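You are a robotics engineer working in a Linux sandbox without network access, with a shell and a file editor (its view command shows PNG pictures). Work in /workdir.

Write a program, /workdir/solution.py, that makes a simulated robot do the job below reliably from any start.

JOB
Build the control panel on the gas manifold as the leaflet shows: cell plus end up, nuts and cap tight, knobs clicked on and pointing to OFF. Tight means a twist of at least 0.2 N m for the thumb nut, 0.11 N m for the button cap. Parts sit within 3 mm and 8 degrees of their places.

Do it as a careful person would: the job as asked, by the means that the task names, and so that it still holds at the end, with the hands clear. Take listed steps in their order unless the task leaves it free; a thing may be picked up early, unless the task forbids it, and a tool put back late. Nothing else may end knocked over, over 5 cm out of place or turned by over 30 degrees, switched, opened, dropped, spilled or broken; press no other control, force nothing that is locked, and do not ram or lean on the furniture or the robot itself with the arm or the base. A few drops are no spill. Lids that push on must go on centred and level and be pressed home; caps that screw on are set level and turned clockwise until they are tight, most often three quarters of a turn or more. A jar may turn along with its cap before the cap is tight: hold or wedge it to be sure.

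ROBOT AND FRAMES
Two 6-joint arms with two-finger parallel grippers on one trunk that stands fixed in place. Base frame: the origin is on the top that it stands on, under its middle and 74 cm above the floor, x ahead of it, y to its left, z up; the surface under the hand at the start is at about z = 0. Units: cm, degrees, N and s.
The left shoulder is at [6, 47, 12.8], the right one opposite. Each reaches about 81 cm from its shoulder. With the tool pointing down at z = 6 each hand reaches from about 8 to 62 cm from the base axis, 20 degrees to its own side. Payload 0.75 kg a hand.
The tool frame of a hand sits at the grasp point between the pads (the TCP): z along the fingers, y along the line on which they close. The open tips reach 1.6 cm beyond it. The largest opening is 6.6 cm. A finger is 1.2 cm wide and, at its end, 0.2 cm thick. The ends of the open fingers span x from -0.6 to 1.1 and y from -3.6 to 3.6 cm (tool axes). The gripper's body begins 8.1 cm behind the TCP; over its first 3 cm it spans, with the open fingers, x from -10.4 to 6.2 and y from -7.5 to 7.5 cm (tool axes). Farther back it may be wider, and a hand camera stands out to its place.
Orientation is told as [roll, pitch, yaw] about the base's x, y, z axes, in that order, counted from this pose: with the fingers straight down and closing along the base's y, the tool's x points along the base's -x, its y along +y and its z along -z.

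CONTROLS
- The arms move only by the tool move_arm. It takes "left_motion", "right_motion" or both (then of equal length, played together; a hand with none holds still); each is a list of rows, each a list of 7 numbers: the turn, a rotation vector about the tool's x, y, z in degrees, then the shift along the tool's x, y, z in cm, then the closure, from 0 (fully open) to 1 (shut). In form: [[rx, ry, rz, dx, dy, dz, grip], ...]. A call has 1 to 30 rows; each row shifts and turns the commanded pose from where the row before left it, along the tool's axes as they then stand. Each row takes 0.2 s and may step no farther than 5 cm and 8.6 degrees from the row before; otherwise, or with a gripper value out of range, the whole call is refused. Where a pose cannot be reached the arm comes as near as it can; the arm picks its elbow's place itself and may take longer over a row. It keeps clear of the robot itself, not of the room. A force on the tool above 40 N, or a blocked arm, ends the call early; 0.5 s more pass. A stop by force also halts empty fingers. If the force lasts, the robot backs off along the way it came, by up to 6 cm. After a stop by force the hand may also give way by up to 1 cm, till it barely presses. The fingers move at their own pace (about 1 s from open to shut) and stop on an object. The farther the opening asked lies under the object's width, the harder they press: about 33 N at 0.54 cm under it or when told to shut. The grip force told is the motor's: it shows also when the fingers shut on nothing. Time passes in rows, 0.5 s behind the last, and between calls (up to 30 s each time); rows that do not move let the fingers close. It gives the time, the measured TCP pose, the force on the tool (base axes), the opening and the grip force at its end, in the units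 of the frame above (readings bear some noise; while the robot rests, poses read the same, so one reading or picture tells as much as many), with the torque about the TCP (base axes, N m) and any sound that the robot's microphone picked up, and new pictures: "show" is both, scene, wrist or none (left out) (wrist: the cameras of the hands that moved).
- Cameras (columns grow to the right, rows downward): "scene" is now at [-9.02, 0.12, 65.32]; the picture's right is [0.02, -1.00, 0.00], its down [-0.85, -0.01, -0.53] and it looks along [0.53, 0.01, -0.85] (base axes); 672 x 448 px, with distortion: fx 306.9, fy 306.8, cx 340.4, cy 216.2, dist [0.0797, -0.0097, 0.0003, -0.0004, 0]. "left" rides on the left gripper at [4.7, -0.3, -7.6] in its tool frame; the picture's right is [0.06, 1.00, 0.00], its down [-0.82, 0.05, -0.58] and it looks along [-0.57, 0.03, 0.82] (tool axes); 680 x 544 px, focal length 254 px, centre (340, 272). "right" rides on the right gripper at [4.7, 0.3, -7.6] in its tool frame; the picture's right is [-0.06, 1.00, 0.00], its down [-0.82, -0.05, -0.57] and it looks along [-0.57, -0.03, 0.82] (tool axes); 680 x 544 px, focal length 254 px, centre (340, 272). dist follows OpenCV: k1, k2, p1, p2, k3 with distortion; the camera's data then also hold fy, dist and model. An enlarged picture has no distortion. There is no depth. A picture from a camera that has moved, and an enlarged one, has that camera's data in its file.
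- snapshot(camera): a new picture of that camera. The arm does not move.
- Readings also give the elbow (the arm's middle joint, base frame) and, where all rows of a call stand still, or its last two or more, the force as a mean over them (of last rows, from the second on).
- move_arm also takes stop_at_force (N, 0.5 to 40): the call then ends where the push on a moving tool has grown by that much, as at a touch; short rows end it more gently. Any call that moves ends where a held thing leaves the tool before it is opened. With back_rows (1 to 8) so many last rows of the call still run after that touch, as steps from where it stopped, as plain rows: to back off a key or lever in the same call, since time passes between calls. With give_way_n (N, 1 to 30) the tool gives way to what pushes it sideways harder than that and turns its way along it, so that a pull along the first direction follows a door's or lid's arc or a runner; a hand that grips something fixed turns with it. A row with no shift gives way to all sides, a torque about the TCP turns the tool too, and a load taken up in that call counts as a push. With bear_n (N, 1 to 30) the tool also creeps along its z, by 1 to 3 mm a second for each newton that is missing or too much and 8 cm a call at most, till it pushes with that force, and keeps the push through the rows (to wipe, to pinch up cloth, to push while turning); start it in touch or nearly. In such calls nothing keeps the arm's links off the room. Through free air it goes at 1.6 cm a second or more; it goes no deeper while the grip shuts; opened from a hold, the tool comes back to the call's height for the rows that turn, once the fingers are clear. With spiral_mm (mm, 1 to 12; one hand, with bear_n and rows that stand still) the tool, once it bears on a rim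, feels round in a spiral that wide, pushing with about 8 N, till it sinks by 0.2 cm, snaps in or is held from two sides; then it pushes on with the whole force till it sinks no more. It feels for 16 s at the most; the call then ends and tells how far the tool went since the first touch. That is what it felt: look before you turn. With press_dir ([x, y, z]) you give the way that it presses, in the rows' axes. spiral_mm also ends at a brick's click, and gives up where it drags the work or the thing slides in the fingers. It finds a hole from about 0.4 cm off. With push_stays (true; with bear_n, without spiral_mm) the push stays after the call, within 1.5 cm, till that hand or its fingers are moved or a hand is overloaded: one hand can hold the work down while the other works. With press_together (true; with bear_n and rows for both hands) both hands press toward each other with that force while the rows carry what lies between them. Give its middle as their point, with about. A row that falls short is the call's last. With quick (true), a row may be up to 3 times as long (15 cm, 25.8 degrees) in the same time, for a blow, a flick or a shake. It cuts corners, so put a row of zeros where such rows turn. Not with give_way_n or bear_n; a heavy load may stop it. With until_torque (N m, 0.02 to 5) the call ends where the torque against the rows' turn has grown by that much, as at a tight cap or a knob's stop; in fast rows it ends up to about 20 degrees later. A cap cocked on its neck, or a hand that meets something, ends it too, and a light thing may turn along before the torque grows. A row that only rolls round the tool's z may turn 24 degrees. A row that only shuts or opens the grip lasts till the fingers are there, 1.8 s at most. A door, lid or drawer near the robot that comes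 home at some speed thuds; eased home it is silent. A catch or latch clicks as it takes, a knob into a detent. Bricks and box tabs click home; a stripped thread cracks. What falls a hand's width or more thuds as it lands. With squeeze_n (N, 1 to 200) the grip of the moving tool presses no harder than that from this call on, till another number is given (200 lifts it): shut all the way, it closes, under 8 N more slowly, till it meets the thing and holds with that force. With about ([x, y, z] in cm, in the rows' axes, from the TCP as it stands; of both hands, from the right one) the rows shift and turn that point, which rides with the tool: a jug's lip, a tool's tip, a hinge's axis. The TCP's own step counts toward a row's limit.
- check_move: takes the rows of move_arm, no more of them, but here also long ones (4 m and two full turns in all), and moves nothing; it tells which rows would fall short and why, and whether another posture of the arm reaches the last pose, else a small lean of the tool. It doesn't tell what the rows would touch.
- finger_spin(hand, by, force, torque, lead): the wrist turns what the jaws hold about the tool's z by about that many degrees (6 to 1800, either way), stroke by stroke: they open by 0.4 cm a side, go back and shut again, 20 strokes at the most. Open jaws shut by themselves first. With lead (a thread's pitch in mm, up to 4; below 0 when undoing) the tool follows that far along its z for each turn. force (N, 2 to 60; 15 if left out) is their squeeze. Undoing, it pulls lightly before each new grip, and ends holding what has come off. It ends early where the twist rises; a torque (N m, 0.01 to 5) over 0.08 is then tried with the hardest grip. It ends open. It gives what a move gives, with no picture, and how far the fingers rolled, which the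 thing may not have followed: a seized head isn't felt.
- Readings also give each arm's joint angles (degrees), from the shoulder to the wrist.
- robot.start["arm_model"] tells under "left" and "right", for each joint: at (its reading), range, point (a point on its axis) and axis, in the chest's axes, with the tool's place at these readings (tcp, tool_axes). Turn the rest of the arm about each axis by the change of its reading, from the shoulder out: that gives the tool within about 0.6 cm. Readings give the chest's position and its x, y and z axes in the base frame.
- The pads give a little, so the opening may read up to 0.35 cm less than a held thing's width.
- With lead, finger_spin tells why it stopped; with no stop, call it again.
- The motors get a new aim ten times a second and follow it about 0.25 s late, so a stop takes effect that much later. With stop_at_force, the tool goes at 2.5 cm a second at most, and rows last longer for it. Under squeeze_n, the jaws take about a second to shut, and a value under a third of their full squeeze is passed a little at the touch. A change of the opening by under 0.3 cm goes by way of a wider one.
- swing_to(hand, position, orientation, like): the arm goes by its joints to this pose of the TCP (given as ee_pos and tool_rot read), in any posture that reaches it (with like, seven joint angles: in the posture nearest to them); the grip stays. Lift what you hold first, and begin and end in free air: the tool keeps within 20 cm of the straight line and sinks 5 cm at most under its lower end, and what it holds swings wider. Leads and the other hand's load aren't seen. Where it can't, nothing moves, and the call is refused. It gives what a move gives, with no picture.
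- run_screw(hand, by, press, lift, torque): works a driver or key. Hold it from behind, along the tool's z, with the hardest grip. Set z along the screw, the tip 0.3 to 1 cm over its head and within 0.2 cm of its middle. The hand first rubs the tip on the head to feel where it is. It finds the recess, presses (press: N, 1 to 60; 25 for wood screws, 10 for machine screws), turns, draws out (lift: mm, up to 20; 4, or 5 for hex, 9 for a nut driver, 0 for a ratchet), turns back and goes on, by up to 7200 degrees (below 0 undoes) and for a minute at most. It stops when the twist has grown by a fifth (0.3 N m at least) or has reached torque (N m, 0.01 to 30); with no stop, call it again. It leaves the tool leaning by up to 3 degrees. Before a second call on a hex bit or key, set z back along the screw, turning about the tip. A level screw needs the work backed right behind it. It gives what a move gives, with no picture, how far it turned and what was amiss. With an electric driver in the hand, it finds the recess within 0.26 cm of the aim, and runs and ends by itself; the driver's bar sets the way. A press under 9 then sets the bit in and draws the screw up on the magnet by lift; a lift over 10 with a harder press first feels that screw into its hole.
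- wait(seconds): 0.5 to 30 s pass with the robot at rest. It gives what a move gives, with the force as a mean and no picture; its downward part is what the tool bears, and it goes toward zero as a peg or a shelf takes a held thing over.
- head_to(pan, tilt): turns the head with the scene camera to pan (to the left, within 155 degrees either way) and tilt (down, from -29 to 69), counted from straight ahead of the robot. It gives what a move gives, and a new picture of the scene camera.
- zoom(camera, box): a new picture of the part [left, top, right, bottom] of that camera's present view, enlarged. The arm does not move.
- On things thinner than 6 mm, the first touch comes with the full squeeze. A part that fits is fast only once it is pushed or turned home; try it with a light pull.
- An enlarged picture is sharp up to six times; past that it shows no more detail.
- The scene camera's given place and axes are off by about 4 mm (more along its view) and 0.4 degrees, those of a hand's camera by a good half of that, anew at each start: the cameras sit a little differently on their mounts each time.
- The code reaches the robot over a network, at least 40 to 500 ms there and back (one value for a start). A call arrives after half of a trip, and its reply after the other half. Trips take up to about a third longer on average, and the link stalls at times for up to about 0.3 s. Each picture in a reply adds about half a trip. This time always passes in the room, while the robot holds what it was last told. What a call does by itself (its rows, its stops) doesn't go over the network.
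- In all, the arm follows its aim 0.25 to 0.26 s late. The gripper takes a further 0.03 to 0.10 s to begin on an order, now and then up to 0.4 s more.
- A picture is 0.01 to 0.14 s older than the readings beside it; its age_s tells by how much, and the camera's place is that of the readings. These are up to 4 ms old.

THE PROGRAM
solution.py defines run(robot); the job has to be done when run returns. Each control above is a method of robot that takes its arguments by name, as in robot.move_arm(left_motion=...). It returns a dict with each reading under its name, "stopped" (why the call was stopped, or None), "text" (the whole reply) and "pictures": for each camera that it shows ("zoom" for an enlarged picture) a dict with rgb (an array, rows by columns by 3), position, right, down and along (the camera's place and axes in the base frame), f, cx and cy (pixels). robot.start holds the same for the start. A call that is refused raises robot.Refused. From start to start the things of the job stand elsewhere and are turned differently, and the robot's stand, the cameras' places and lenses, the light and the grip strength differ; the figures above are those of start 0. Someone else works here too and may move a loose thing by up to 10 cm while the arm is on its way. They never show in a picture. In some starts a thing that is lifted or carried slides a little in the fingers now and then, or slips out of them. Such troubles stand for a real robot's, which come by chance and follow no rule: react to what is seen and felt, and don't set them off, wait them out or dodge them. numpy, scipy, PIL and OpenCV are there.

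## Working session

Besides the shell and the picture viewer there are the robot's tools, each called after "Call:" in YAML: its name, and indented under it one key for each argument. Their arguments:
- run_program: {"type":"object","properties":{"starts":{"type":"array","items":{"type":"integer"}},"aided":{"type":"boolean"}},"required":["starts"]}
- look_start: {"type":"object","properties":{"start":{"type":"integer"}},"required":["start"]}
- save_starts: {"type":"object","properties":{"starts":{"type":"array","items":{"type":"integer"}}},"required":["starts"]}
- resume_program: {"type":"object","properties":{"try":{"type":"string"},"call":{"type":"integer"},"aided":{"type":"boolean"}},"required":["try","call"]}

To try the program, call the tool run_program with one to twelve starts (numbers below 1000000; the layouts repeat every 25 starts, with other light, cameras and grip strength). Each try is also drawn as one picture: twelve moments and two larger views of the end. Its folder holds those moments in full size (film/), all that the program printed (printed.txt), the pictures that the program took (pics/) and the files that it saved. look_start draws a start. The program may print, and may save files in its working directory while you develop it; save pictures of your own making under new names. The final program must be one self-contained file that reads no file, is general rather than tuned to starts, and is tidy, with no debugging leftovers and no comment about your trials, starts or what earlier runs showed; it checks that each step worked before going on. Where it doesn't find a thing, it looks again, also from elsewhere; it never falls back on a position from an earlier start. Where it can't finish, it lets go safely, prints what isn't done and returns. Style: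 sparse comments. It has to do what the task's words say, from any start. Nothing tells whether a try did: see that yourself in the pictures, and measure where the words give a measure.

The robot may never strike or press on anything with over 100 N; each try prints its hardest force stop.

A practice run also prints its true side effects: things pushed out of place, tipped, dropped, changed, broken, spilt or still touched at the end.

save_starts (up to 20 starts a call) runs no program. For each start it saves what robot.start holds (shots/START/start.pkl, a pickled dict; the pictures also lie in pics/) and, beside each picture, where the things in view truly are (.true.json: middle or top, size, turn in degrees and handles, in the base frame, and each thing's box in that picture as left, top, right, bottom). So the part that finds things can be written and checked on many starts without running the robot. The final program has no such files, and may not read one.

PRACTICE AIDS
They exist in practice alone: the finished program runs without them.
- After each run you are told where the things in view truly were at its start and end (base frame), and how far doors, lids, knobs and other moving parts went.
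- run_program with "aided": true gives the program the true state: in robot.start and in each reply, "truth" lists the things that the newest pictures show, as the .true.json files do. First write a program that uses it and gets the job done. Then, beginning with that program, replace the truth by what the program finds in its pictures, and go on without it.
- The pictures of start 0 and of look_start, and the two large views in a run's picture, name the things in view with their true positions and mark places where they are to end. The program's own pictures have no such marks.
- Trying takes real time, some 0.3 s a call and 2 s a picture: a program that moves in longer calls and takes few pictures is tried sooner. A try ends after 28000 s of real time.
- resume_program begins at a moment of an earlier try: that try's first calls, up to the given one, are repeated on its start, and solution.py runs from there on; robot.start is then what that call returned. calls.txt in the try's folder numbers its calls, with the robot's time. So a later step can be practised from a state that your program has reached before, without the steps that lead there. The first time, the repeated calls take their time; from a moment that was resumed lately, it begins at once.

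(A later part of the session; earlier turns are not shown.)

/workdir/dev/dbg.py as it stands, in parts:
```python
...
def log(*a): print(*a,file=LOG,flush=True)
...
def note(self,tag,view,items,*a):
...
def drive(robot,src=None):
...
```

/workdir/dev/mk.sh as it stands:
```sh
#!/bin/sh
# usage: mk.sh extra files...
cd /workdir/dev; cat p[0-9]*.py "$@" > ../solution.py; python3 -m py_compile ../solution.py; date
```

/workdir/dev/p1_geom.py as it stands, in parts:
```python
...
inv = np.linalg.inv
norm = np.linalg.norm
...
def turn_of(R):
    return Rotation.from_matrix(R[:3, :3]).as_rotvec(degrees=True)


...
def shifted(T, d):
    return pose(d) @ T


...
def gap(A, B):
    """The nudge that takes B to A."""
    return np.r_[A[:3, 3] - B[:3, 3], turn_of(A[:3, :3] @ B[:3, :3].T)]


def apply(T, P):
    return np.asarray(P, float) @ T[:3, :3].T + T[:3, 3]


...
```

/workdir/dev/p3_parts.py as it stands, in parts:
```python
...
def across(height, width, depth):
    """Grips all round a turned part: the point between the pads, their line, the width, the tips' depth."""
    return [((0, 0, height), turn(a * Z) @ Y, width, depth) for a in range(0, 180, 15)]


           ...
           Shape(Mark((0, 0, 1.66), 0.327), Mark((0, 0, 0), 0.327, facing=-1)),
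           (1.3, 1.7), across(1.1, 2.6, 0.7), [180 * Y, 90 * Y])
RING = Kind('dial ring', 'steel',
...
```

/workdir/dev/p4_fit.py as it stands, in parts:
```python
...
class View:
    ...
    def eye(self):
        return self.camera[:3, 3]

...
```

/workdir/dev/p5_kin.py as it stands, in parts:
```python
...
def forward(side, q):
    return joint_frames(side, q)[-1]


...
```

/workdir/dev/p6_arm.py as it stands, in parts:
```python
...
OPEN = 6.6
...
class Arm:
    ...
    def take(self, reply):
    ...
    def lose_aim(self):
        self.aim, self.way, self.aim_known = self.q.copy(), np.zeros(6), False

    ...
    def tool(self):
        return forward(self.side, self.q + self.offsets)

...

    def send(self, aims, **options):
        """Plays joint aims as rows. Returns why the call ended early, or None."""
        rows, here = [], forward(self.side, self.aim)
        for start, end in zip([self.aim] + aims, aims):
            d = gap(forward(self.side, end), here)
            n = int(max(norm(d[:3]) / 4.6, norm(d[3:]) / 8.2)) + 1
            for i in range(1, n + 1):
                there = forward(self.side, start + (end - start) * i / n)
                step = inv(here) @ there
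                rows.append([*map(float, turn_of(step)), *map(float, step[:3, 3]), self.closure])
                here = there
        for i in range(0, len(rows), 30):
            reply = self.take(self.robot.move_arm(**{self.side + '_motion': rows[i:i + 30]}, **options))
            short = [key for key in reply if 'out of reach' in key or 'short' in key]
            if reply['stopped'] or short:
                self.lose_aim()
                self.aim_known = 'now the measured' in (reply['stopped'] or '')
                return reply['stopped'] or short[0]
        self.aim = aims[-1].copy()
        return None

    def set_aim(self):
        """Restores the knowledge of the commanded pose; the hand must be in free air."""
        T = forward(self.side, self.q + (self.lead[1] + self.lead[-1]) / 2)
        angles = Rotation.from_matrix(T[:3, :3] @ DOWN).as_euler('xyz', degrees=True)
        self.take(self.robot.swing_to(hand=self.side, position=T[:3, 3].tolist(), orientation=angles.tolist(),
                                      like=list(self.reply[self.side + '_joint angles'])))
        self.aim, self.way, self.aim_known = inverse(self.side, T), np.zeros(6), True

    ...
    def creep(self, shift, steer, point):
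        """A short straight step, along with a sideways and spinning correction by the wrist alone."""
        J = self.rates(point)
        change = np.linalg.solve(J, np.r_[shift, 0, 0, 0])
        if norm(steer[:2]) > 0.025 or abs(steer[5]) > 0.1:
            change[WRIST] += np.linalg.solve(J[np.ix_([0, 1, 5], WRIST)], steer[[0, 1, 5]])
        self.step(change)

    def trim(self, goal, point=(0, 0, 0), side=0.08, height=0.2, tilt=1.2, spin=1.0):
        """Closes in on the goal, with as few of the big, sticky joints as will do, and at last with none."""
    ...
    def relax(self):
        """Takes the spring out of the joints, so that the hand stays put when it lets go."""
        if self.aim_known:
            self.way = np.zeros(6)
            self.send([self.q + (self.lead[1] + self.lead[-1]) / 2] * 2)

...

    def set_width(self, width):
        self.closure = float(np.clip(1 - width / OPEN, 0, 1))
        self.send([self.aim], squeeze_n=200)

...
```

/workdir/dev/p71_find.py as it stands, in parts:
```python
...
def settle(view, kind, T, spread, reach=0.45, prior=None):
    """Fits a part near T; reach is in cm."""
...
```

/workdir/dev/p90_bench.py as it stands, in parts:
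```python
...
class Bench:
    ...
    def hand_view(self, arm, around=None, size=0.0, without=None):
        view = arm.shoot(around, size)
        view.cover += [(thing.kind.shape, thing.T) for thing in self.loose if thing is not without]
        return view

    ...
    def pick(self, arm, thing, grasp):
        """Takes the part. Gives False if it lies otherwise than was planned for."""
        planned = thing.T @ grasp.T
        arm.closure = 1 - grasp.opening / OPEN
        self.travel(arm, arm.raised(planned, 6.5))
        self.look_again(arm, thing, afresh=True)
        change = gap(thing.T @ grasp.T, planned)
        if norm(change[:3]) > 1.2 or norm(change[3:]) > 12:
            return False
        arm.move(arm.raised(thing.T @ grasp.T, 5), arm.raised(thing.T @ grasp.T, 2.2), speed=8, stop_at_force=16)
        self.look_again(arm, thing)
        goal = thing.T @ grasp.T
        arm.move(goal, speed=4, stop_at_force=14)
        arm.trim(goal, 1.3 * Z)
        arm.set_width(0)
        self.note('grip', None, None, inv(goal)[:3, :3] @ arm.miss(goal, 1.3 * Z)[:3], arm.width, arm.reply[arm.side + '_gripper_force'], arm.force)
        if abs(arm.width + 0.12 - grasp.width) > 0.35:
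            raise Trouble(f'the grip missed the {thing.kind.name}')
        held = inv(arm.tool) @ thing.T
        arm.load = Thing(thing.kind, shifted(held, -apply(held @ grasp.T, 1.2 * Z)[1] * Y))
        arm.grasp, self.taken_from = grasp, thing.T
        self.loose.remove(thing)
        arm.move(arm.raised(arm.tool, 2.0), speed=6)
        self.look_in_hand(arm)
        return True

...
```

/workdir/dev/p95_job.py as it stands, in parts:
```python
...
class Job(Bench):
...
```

View /tmp/a.png

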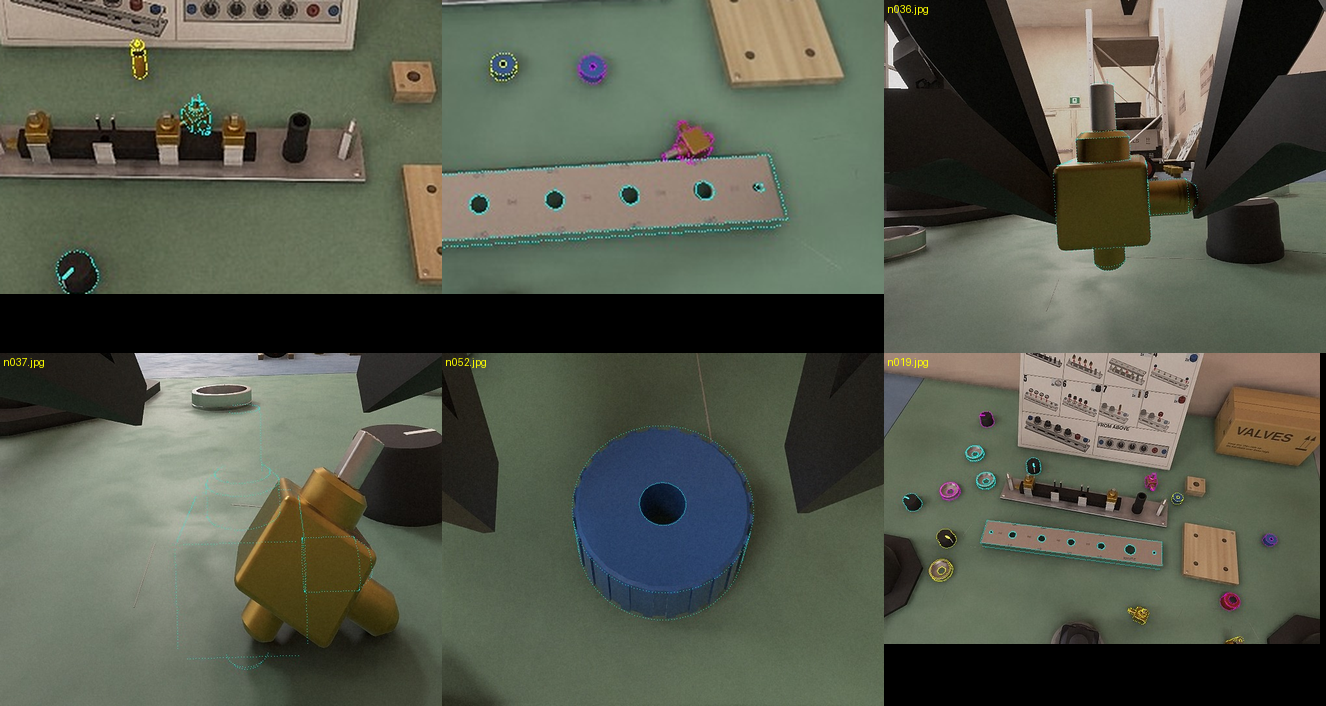

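```bash
cd /workdir/dev
python3 - <<'E'
s=open('p6_arm.py').read()
a=s.index('    def send('); b=s.index('    def set_aim(')
s=s[:a]+'''    def rows_between(self, start, end):
        step = inv(forward(self.side, start)) @ forward(self.side, end)
        if norm(step[:3, 3]) < 4.7 and norm(turn_of(step)) < 8.3:
            return [[*map(float, turn_of(step)), *map(float, step[:3, 3]), self.closure]]
        return self.rows_between(start, (start + end) / 2) + self.rows_between((start + end) / 2, end)

    def play(self, rows, aim, **options):
        """Plays rows that lead to a joint aim. Returns why they ended early, or None."""
        for i in range(0, len(rows), 30):
            reply = self.take(self.robot.move_arm(**{self.side + '_motion': rows[i:i + 30]}, **options))
            short = [key for key in reply if 'out of reach' in key or 'short' in key]
            if reply['stopped'] or short:
                self.lose_aim()
                self.aim_known = 'now the measured' in (reply['stopped'] or '')
                return reply['stopped'] or short[0]
        self.aim = aim.copy()
        return None

    def send(self, aims, **options):
        rows = [row for start, end in zip([self.aim] + aims, aims) for row in self.rows_between(start, end)]
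        return self.play(rows, aims[-1], **options)

    def roll(self, angle, pace, **options):
        """Turns the wrist alone, by about `pace` degrees a row."""
        n = int(abs(angle) / pace) + 1
        self.way[5] = np.sign(angle)
        return self.play([[0, 0, float(angle / n), 0, 0, 0, self.closure]] * n, self.aim + angle * np.eye(6)[5], **options)

'''+s[b:]
s=s.replace('''    def set_width(self, width):
        self.closure = float(np.clip(1 - width / OPEN, 0, 1))
        self.send([self.aim], squeeze_n=200)''','''    def set_width(self, width, squeeze=200):
        self.closure = float(np.clip(1 - width / OPEN, 0, 1))
        self.send([self.aim], squeeze_n=squeeze)''')
open('p6_arm.py','w').write(s)
s=open('p3_parts.py').read()
s=s.replace("across(1.1, 2.6, 0.7)","across(1.1, 2.5, 0.7)")
open('p3_parts.py','w').write(s)
s=open('p90_bench.py').read()
s=s.replace("""        arm.trim(goal, 1.3 * Z)
        arm.set_width(0)
""","""        arm.trim(goal, 1.3 * Z)
        for _ in range(6):
            if arm.miss(goal, 1.3 * Z)[2] < -0.2 and arm.force[2] < 6:
                arm.creep(-0.15 * Z, arm.miss(goal, 1.3 * Z), 1.3 * Z)
        arm.set_width(0)
""")
open('p90_bench.py','w').write(s)
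E
cat > e7.py <<'E'
def tighten(self,arm,step):
    pitch,torque=step.thread; kind=step.kind; load=arm.load; width=arm.width
    seen=self.seen; tq=lambda:np.array(arm.reply[arm.side+'_torque'])@arm.tool[:3,2]
    arm.relax(); arm.load=None; rolled=0; h0=gap(arm.tool@load.T,seen)[2]; reach=load.T[2,3]
    def centre():
        for _ in range(3):
            miss=apply(seen,(0,0,max(0,h0-pitch*rolled/3600)))-apply(arm.tool,reach*Z)
            if norm(miss[:2])<.12 and abs(miss[2])<.2: break
            arm.creep(np.clip(miss[2],-.25,.25)*Z*(abs(miss[2])>.2),np.r_[miss[:2],0,0,0,0],reach*Z)
        return miss
    for k in range(14):
        q0=arm.q[5]; st=arm.roll(150-arm.aim[5],15,until_torque=.12); rolled+=arm.q[5]-q0
        log('   stroke',k,round(arm.reply['t']),round(rolled),round(tq(),2),apply(arm.tool,reach*Z)-seen[:3,3],arm.force,arm.width,arm.reply[arm.side+'_gripper_force'])
        arm.set_width(width+1.0); arm.roll((-150 if not st else -60)-arm.aim[5],23); m=centre()
        if k in(0,3) or st:
            v=self.hand_view(arm,seen[:3,3]+Z,7); f=settle(v,kind,shifted(seen,max(0,h0-pitch*rolled/3600)*Z),[.1,.1,.3,1,1,.01]); self.note('nut',v,[(kind.shape,f.T)],round(f.share,2),gap(f.T,seen)[:3],'centre miss',m)
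        arm.set_width(0,200 if st else 15)
        if st:
            out=[]; q0=arm.q[5]; a0=arm.aim[5]; arm.heard.clear()
            for i in range(45):
                arm.roll(1.5 if i<25 else 3,4); out.append('%.0f/%.1f:%.2f'%(arm.aim[5]-a0,arm.q[5]-q0,tq()))
                if arm.heard: out.append(str(arm.heard)); break
                if i==12 and abs(tq())<.1: break
            log('   CURVE',arm.reply[arm.side+'_gripper_force'],' '.join(out))
            if i>12: break
    arm.relax(); arm.set_width(width+1.2)
Job.tighten=tighten
_ins=Job.insert
def insert(self,arm,step,site):
    self.seen=_ins(self,arm,step,site); return self.seen
Job.insert=insert
STEPS=[STEPS[1],STEPS[2],STEPS[5],STEPS[6]]; STEPS[1].places=STEPS[1].places[1:]
def run(robot): drive(robot)
E
./mk.sh dbg.py e7.py
```

```text
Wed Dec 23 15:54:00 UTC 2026
```

Call:
run_program:
  starts: [0,6,3]

```text
start 0: the program ran to its end; ended at 420 s after 230 calls; force stops 0; side effects: none; picture: runs/019_start0/film.png
truly, at the start (base frame, cm): panel fascia middle [14.6, -3.3, 0.9], turned -97.0 degrees; gas valve middle [29.7, -10.2, 2.6], turned 29.0 degrees; dial ring middle [48.1, -1.5, 0.6], turned -49.0 degrees; gas valve middle [45.7, -28.6, 2.6], turned -113.0 degrees; dial ring middle [28.7, 38.8, 0.6], turned 140.0 degrees; gas valve middle [48.4, -10.0, 2.6], turned -171.0 degrees; dial ring middle [59.1, 33.2, 0.6], turned -121.0 degrees; gas valve middle [42.1, -38.2, 2.6], turned -78.0 degrees; dial ring middle [17.1, 22.0, 0.6], turned 159.0 degrees; igniter cell middle [52.5, -39.4, 2.5], turned 121.0 degrees; valve knob middle [48.1, 19.9, 1.3], turned -12.0 degrees; valve knob middle [45.3, 45.2, 1.3], turned -44.0 degrees; valve knob middle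 [46.7, 33.0, 1.3], turned 67.0 degrees; valve knob middle [35.0, 26.2, 1.3], turned -170.0 degrees; thumb nut middle [48.4, -16.6, 0.9], turned 50.0 degrees; thumb nut middle [30.5, -44.3, 0.9], turned -135.0 degrees
truly, at the end (base frame, cm): panel fascia middle [40.3, -0.1, 4.5], turned -90.0 degrees; gas valve middle [29.7, -10.2, 2.6], turned 29.0 degrees; dial ring middle [48.1, -1.5, 0.6], turned -49.0 degrees; gas valve middle [45.7, -28.6, 2.6], turned -113.0 degrees; dial ring middle [28.7, 38.8, 0.6], turned 140.0 degrees; gas valve middle [48.4, -10.0, 2.6], turned -171.0 degrees; dial ring middle [59.1, 33.2, 0.6], turned -121.0 degrees; gas valve middle [42.1, -38.2, 2.6], turned -78.0 degrees; dial ring middle [17.1, 22.0, 0.6], turned 159.0 degrees; igniter cell middle [54.7, -38.9, 0.7], turned 99.0 degrees; valve knob middle [48.1, 19.9, 1.3], turned -12.0 degrees; valve knob middle [45.3, 45.2, 1.3], turned -44.0 degrees; valve knob middle [46.7, 33.0, 1.3], turned 67.0 degrees; valve knob middle [35.0, 26.2, 1.3], turned -170.0 degrees; thumb nut middle [40.2, -18.9, 6.3], turned -79.0 degrees; thumb nut middle [30.5, -44.3, 0.9], turned -135.0 degrees
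FAILED right hand out of reach, approached as far as the arm can

start 6: the program ran to its end; ended at 582 s after 358 calls; force stops 0; side effects: none; picture: runs/019_start6/film.png
truly, at the start (base frame, cm): panel fascia middle [25.8, 2.8, 0.9], turned -89.0 degrees; gas valve middle [6.4, -28.9, 2.6], turned 117.0 degrees; dial ring middle [13.1, 31.5, 0.6], turned 99.0 degrees; gas valve middle [43.6, -5.4, 2.6], turned 66.0 degrees; dial ring middle [42.5, 27.2, 0.6], turned -116.0 degrees; gas valve middle [35.9, -39.3, 2.6], turned -117.0 degrees; dial ring middle [44.5, 10.3, 0.6], turned 114.0 degrees; gas valve middle [24.5, -35.5, 1.9], turned -15.0 degrees; dial ring middle [30.8, 31.1, 0.6], turned 51.0 degrees; igniter cell middle [12.2, -6.8, 2.5], turned -146.0 degrees; valve knob middle [45.3, 35.8, 1.3], turned -109.0 degrees; valve knob middle [47.1, 49.0, 1.3], turned 105.0 degrees; valve knob middle [14.6, 22.8, 1.3], turned 126.0 degrees; valve knob middle [54.3, 39.5, 1.3], turned -111.0 degrees; thumb nut middle [51.4, -27.1, 0.9], turned 113.0 degrees; thumb nut middle [37.7, -21.3, 0.9], turned 33.0 degrees
truly, at the end (base frame, cm): panel fascia middle [35.2, 4.8, 4.5], turned -90.0 degrees; gas valve middle [6.4, -28.9, 2.6], turned 117.0 degrees; dial ring middle [13.1, 31.5, 0.6], turned 99.0 degrees; gas valve middle [43.6, -5.4, 2.6], turned 66.0 degrees; dial ring middle [42.5, 27.2, 0.6], turned -116.0 degrees; gas valve middle [35.9, -39.3, 2.6], turned -117.0 degrees; dial ring middle [44.5, 10.3, 0.6], turned 114.0 degrees; gas valve middle [24.5, -35.5, 1.9], turned -15.0 degrees; dial ring middle [30.8, 31.1, 0.6], turned 51.0 degrees; valve knob middle [45.3, 35.8, 1.3], turned -109.0 degrees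; valve knob middle [47.1, 49.0, 1.3], turned 105.0 degrees; valve knob middle [14.6, 22.8, 1.3], turned 126.0 degrees; valve knob middle [54.3, 39.5, 1.3], turned -111.0 degrees; thumb nut middle [51.4, -27.1, 0.9], turned 113.0 degrees; thumb nut middle [35.2, -13.9, 6.3], turned 41.0 degrees; button cap middle [35.2, -8.5, 7.0], turned -9.0 degrees

start 3: the program ran to its end; ended at 487 s after 328 calls; force stops 0; side effects: none; picture: runs/019_start3/film.png
truly, at the start (base frame, cm): panel fascia middle [16.7, -7.2, 0.9], turned -89.0 degrees; gas valve middle [7.1, -26.0, 2.6], turned 1.0 degrees; dial ring middle [40.0, 39.4, 0.6], turned 93.0 degrees; gas valve middle [49.6, -44.8, 2.6], turned -11.0 degrees; dial ring middle [26.4, 34.1, 0.6], turned 13.0 degrees; gas valve middle [34.1, -11.8, 2.6], turned 156.0 degrees; dial ring middle [45.5, 17.6, 0.6], turned -80.0 degrees; gas valve middle [29.7, -47.8, 2.6], turned 113.0 degrees; dial ring middle [12.5, 27.4, 0.6], turned 58.0 degrees; igniter cell middle [38.4, -9.0, 2.5], turned -6.0 degrees; valve knob middle [11.9, 19.8, 1.3], turned -45.0 degrees; valve knob middle [17.1, 37.4, 1.3], turned 161.0 degrees; valve knob middle [39.3, 31.0, 1.3], turned -169.0 degrees; valve knob middle [54.3, 26.5, 1.3], turned -3.0 degrees; thumb nut middle [38.6, -4.0, 0.9], turned 12.0 degrees; thumb nut middle [39.6, -16.0, 0.9], turned -115.0 degrees
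truly, at the end (base frame, cm): panel fascia middle [30.2, -5.2, 4.5], turned -90.0 degrees; gas valve middle [7.1, -26.0, 2.6], turned 1.0 degrees; dial ring middle [40.0, 39.4, 0.6], turned 93.0 degrees; gas valve middle [49.6, -44.8, 2.6], turned -11.0 degrees; dial ring middle [26.4, 34.1, 0.6], turned 13.0 degrees; gas valve middle [34.1, -11.8, 2.6], turned 156.0 degrees; dial ring middle [45.5, 17.6, 0.6], turned -80.0 degrees; gas valve middle [29.7, -47.8, 2.6], turned 113.0 degrees; dial ring middle [12.5, 27.4, 0.6], turned 58.0 degrees; igniter cell middle [30.2, -18.5, 4.7], turned 0.0 degrees; valve knob middle [11.9, 19.8, 1.3], turned -45.0 degrees; valve knob middle [17.1, 37.4, 1.3], turned 161.0 degrees; valve knob middle [39.3, 31.0, 1.3], turned -169.0 degrees; valve knob middle [54.3, 26.5, 1.3], turned -3.0 degrees; thumb nut middle [38.6, -4.0, 0.9], turned 12.0 degrees; thumb nut middle [30.2, -23.9, 6.3], turned 179.0 degrees
```

```bash
cd /workdir/runs; for s in 6 3; do echo "== $s"; grep -E "stroke|CURVE|inserted|TROUBLE|heard|fitted| nut 0" 019_start$s/log.txt | cut -c1-640| awk '{$1=$1};1' | head -42; done
```

```text
== 6
144.8 inserted fascia [ 0.02 -0.01 0.07 0.21 -0.53 0.23] []
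149.7 #009 fitted fascia 0.99 [-0.06 0.02 0.05 0.23 -0.23 0.34]
159.9 #010 look thumb nut 0.07 [ 0.37 0.92 -0.37 -0. -0. -0.01]
159.9 TROUBLE the thumb nut is not where it was
207.9 inserted thumb nut [-0.1 -0.13 0.69 -1.71 1.39 -0.41] []
stroke 0 213 165 -0.06 [0.04 0.08 0.72] [ 6. 6.5 -6.3] 2.31 26.1
217.8 #020 nut 0.78 [ 0.01 -0.11 0.68] centre miss [ 0.1 0.06 -0.02]
stroke 1 225 464 -0.03 [-0.04 -0.08 0.68] [-0.4 0.6 -0.4] 2.38 14.7
stroke 2 237 764 0.01 [0.02 0.04 0.67] [ 0. -1.1 -0.3] 2.52 15.0
stroke 3 248 1062 -0.02 [0.01 0.04 0.34] [1.5 1.3 2.4] 2.35 14.3
255.0 #021 nut 0.74 [ 0.06 -0.11 0.48] centre miss [0.09 0.02 0.11]
stroke 4 262 1362 0.01 [-0. 0.02 0.2 ] [-0.2 -1.5 1.9] 2.39 15.3
stroke 5 274 1660 -0.04 [-0. 0.02 0.37] [ 0.7 0.9 -0.2] 2.52 14.8
stroke 6 286 1959 0.03 [0.04 0.1 0.06] [1.8 2.7 0.7] 2.35 14.1
stroke 7 297 2162 0.06 [-0.17 -0.03 -0.09] [0.1 0.3 1.6] 2.38 12.2
300.7 #022 nut 0.7 [-0.09 -0.08 0.06] centre miss [-0.02 0.09 0.15]
CURVE 26.1 2/0.6:-0.23 3/2.6:-0.17 4/4.0:-0.17 6/5.2:-0.11 8/7.3:-0.09 9/8.8:-0.09 10/10.4:-0.09 12/12.2:-0.04 14/13.6:0.01 15/15.0:-0.01 16/16.5:-0.01 18/17.9:-0.01 20/19.4:-0.12 21/20.5:-0.15 22/21.9:-0.20 24/22.8:-0.30 26/24.7:-0.31 27/26.0:-0.27 28/27.1:-0.30 30/28.6:-0.31 32/30.2:-0.32 33/31.2:-0.37 34/33.0:-0.32 36/34.7:-0.37 38/35.5:-0.42 40/39.0:-0.43 44/41.3:-0.45 46/45.0:-0.40 50/47.3:-0.45 52/50.7:-0.45 56/53.5:-0.44 58/56.7:-0.41 62/59.6:-0.40 64/63.6:-0.16 68/65.8:-0.48 70/68.3:-0.54 74/73.0:-0.03 76/76.1:-0.01 80/79.7:-0.06 82/82.2:-0.09 86/84.8:-0.14 88/87.3:-0.18 92/90.2:-0.32 94/92.4:-0.39 98/95.5:-0.43
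347.3 #023 fitted thumb nut 0.8 [-0.09 -0.11 0.28 -0.21 0.16 -0.02]
385.7 inserted cell [-0.11 0.52 1.29 3.12 1.34 0.7 ] []
390.6 #032 fitted cell 0.76 [-0. 0.04 0.04 0.26 0.65 0.02]
483.6 inserted button cap [ 0.02 0.09 0.4 0.21 -0.72 -0.86] []
stroke 0 487 160 -0.03 [-0.04 0.01 0.3 ] [ 6.8 -0.7 6.6] 2.96 26.1
494.8 #046 nut 0.83 [-0.06 -0.03 0.4 ] centre miss [0.1 0.15 0.23]
stroke 1 501 457 0.01 [ 0.06 -0.03 0.41] [ 0. 0.6 -1.2] 3.02 15.6
stroke 2 514 756 -0.06 [ 0.02 -0.04 -0.27] [2.9 4.7 2.7] 2.99 13.9
stroke 3 527 919 0.21 [-0.04 -0.1 0.09] [-2.4 -3.1 1.1] 3.02 13.8
529.6 #047 nut 0.88 [-0.04 0.02 0.02] centre miss [ 0.02 0.09 -0.07]
CURVE 26.5 2/0.3:-0.16 3/2.0:-0.21 4/3.3:-0.22 6/4.6:-0.23 8/6.4:-0.20 9/7.7:-0.25 10/9.0:-0.20 12/10.9:-0.21 14/11.6:-0.34 15/13.2:-0.42 16/14.2:-0.47 18/15.6:-0.49 20/16.9:-0.49 21/18.5:-0.47 22/20.5:-0.45 24/21.7:-0.43 26/23.2:-0.48 27/24.8:-0.42 28/26.4:-0.42 30/28.1:-0.41 32/29.6:-0.36 33/30.6:-0.46 34/31.8:-0.52 36/33.5:-0.36 38/35.4:-0.46 40/38.4:-0.39 44/40.9:-0.52 46/43.8:-0.52 50/46.8:-0.54 52/49.8:-0.62 56/51.9:-0.79 58/57.1:-0.25 62/59.4:-0.38 64/62.2:-0.51 68/65.8:-0.19 70/68.7:-0.41 74/70.9:-0.57 76/74.4:-0.44 80/76.3:-0.70 82/79.0:-0.76 86/82.0:-0.77 88/84.7:-0.81 92/90.6:-0.09 94/92.5:-0.38 98/95.5:-0.41
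576.4 #048 fitted button cap 0.81 [ 0.06 0. 0.04 -0. -0.15 -0.01]
== 3
137.0 inserted fascia [ 0.02 -0.16 0.04 -0.16 -0.12 -0.18] []
141.3 #009 fitted fascia 0.98 [ 0.06 -0.06 0.04 -0.08 -0.11 -0.27]
183.2 inserted thumb nut [-0.12 -0.11 0.64 -1.42 1.9 -0.25] []
stroke 0 188 153 -0.07 [-0.01 0.01 0.69] [ 2. 3.6 -3.7] 2.35 32.9
196.3 #018 nut 0.8 [-0.02 -0.07 0.69] centre miss [-0.11 -0.03 -0.18]
stroke 1 203 453 0.0 [0. 0.03 0.64] [ 1.8 1.9 -0.3] 2.38 12.9
stroke 2 214 752 -0.01 [-0.01 -0.02 0.63] [0. 1.4 1.5] 2.38 16.2
stroke 3 229 1053 -0.04 [-0.01 -0.04 0.51] [4.3 2.2 4.1] 2.38 15.7
234.2 #019 nut 0.78 [-0.01 -0.05 0.4 ] centre miss [ 0.03 -0.04 -0.08]
stroke 4 241 1352 -0.08 [-0.01 -0.05 0.36] [ 0.7 -0.3 0.8] 2.48 15.5
stroke 5 252 1651 -0.04 [ 0. -0.01 0.35] [0.5 0.8 0.1] 2.55 12.8
stroke 6 263 1951 0.0 [ 0. -0.02 0.3 ] [ 0. -0.9 0.8] 2.35 16.4
stroke 7 273 2124 0.14 [-0.03 -0.04 0.24] [-0.8 -1.3 0.4] 2.35 11.9
278.4 #020 nut 0.74 [-0.06 -0.08 -0.01] centre miss [-0.08 -0.11 -0.05]
CURVE 33.0 2/0.5:-0.17 3/2.2:-0.20 4/3.5:-0.19 6/5.0:-0.22 8/6.5:-0.21 9/7.8:-0.24 10/9.0:-0.29 12/10.8:-0.32 14/12.1:-0.30 15/13.3:-0.37 16/14.8:-0.34 18/16.4:-0.42 20/17.9:-0.35 21/19.0:-0.43 22/20.2:-0.48 24/22.1:-0.46 26/23.0:-0.49 27/25.0:-0.51 28/25.8:-0.54 30/27.4:-0.50 32/29.1:-0.53 33/30.4:-0.56 34/32.3:-0.59 36/33.5:-0.51 38/35.6:-0.53 40/38.6:-0.52 44/41.6:-0.52 46/44.4:-0.57 50/48.1:-0.27 52/50.0:-0.64 56/53.2:-0.65 58/57.5:-0.27 62/60.3:-0.32 64/62.5:-0.40 68/65.9:-0.41 70/68.8:-0.44 74/71.1:-0.56 76/74.1:-0.59 80/76.9:-0.62 82/79.4:-0.75 86/82.0:-0.80 88/86.2:-0.44 92/91.3:-0.02 94/93.7:-0.11 98/96.7:-0.11
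322.5 #021 fitted thumb nut 0.77 [-0.11 -0.05 0.16 -0.09 -0.18 0. ]
363.2 inserted cell [ 0.1 0.03 0.64 -1.79 3.19 -0.2 ] []
367.7 #030 fitted cell 0.79 [ 0.08 0.02 -0.02 0.57 0.2 -0.03]
400.1 inserted button cap [ 0.01 -0.04 0.34 0.5 -0.7 -0.05] []
stroke 0 404 149 -0.01 [-0.1 -0.21 0.33] [-4.8 -4.7 -5.8] 3.03 32.6
411.9 #039 nut 0.79 [-0.14 -0.07 0.25] centre miss [ 0.07 0.1 -0.2 ]
stroke 1 420 448 -0.05 [-0.05 0.08 -0.09] [ 2.7 2.1 -0.9] 2.99 13.1
stroke 2 434 731 0.16 [-0.08 -0.1 0.41] [-0.7 -0.4 2.4] 3.13 12.7
439.1 #040 nut 0.89 [-0.06 -0. -0.08] centre miss [-0.08 -0.06 -0.19]
CURVE 33.2 2/0.6:-0.20 3/2.1:-0.18 4/3.4:-0.18 6/5.0:-0.20 8/6.7:-0.19 9/7.9:-0.24 10/9.6:-0.22 12/11.4:-0.17 14/11.5:-0.38 15/12.7:-0.52 16/14.1:-0.51 18/16.1:-0.46 20/17.4:-0.49 21/19.0:-0.40 22/20.6:-0.36 24/22.4:-0.39 26/23.8:-0.33 27/25.1:-0.30 28/27.8:-0.14 30/28.3:-0.17 32/29.8:-0.26 33/31.4:-0.40 34/32.5:-0.40 36/33.9:-0.55 38/34.3:-0.62 40/37.2:-0.71 44/40.5:-0.73 46/43.4:-0.76 50/46.1:-0.72 52/49.4:-0.74 56/53.3:-0.37 58/55.3:-0.77 62/60.0:-0.29 64/63.2:-0.27 68/66.1:-0.27 70/68.7:-0.38 74/70.9:-0.55 76/73.4:-0.71 80/76.4:-0.66 82/79.2:-0.77 86/82.0:-0.80 88/85.0:-0.82 92/88.2:-0.63 94/90.9:-0.79 98/94.9:-0.62
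482.6 #041 fitted button cap 0.87 [-0. -0.04 -0.05 0.19 -0.04 -0.02]
```

```bash
cd /workdir/dev; wc -l *.py; cat mk.sh
```

```text
    43 ba0.py
    69 dbg.py
    13 devlib.py
    77 dims.py
    31 e1.py
    40 e2.py
    27 e3.py
    44 e4.py
    17 e5.py
     1 e6.py
    33 e7.py
    44 fing.py
    47 fitdims.py
    46 fitparts.py
    30 kin.py
    51 kin2.py
    14 mont.py
    91 p1_geom.py
   207 p2_shapes.py
    98 p3_parts.py
   199 p4_fit.py
    57 p5_kin.py
   267 p6_arm.py
    55 p70_calib.py
   101 p71_find.py
   129 p8_plan.py
   214 p90_bench.py
   165 p95_job.py
     5 t1.py
    24 t2.py
    21 t3.py
     8 t4.py
     8 t5.py
     6 t6.py
    70 x0.py
  2352 total
#!/bin/sh
# usage: mk.sh extra files...
cd /workdir/dev; cat p[0-9]*.py "$@" > ../solution.py; python3 -m py_compile ../solution.py; date
```

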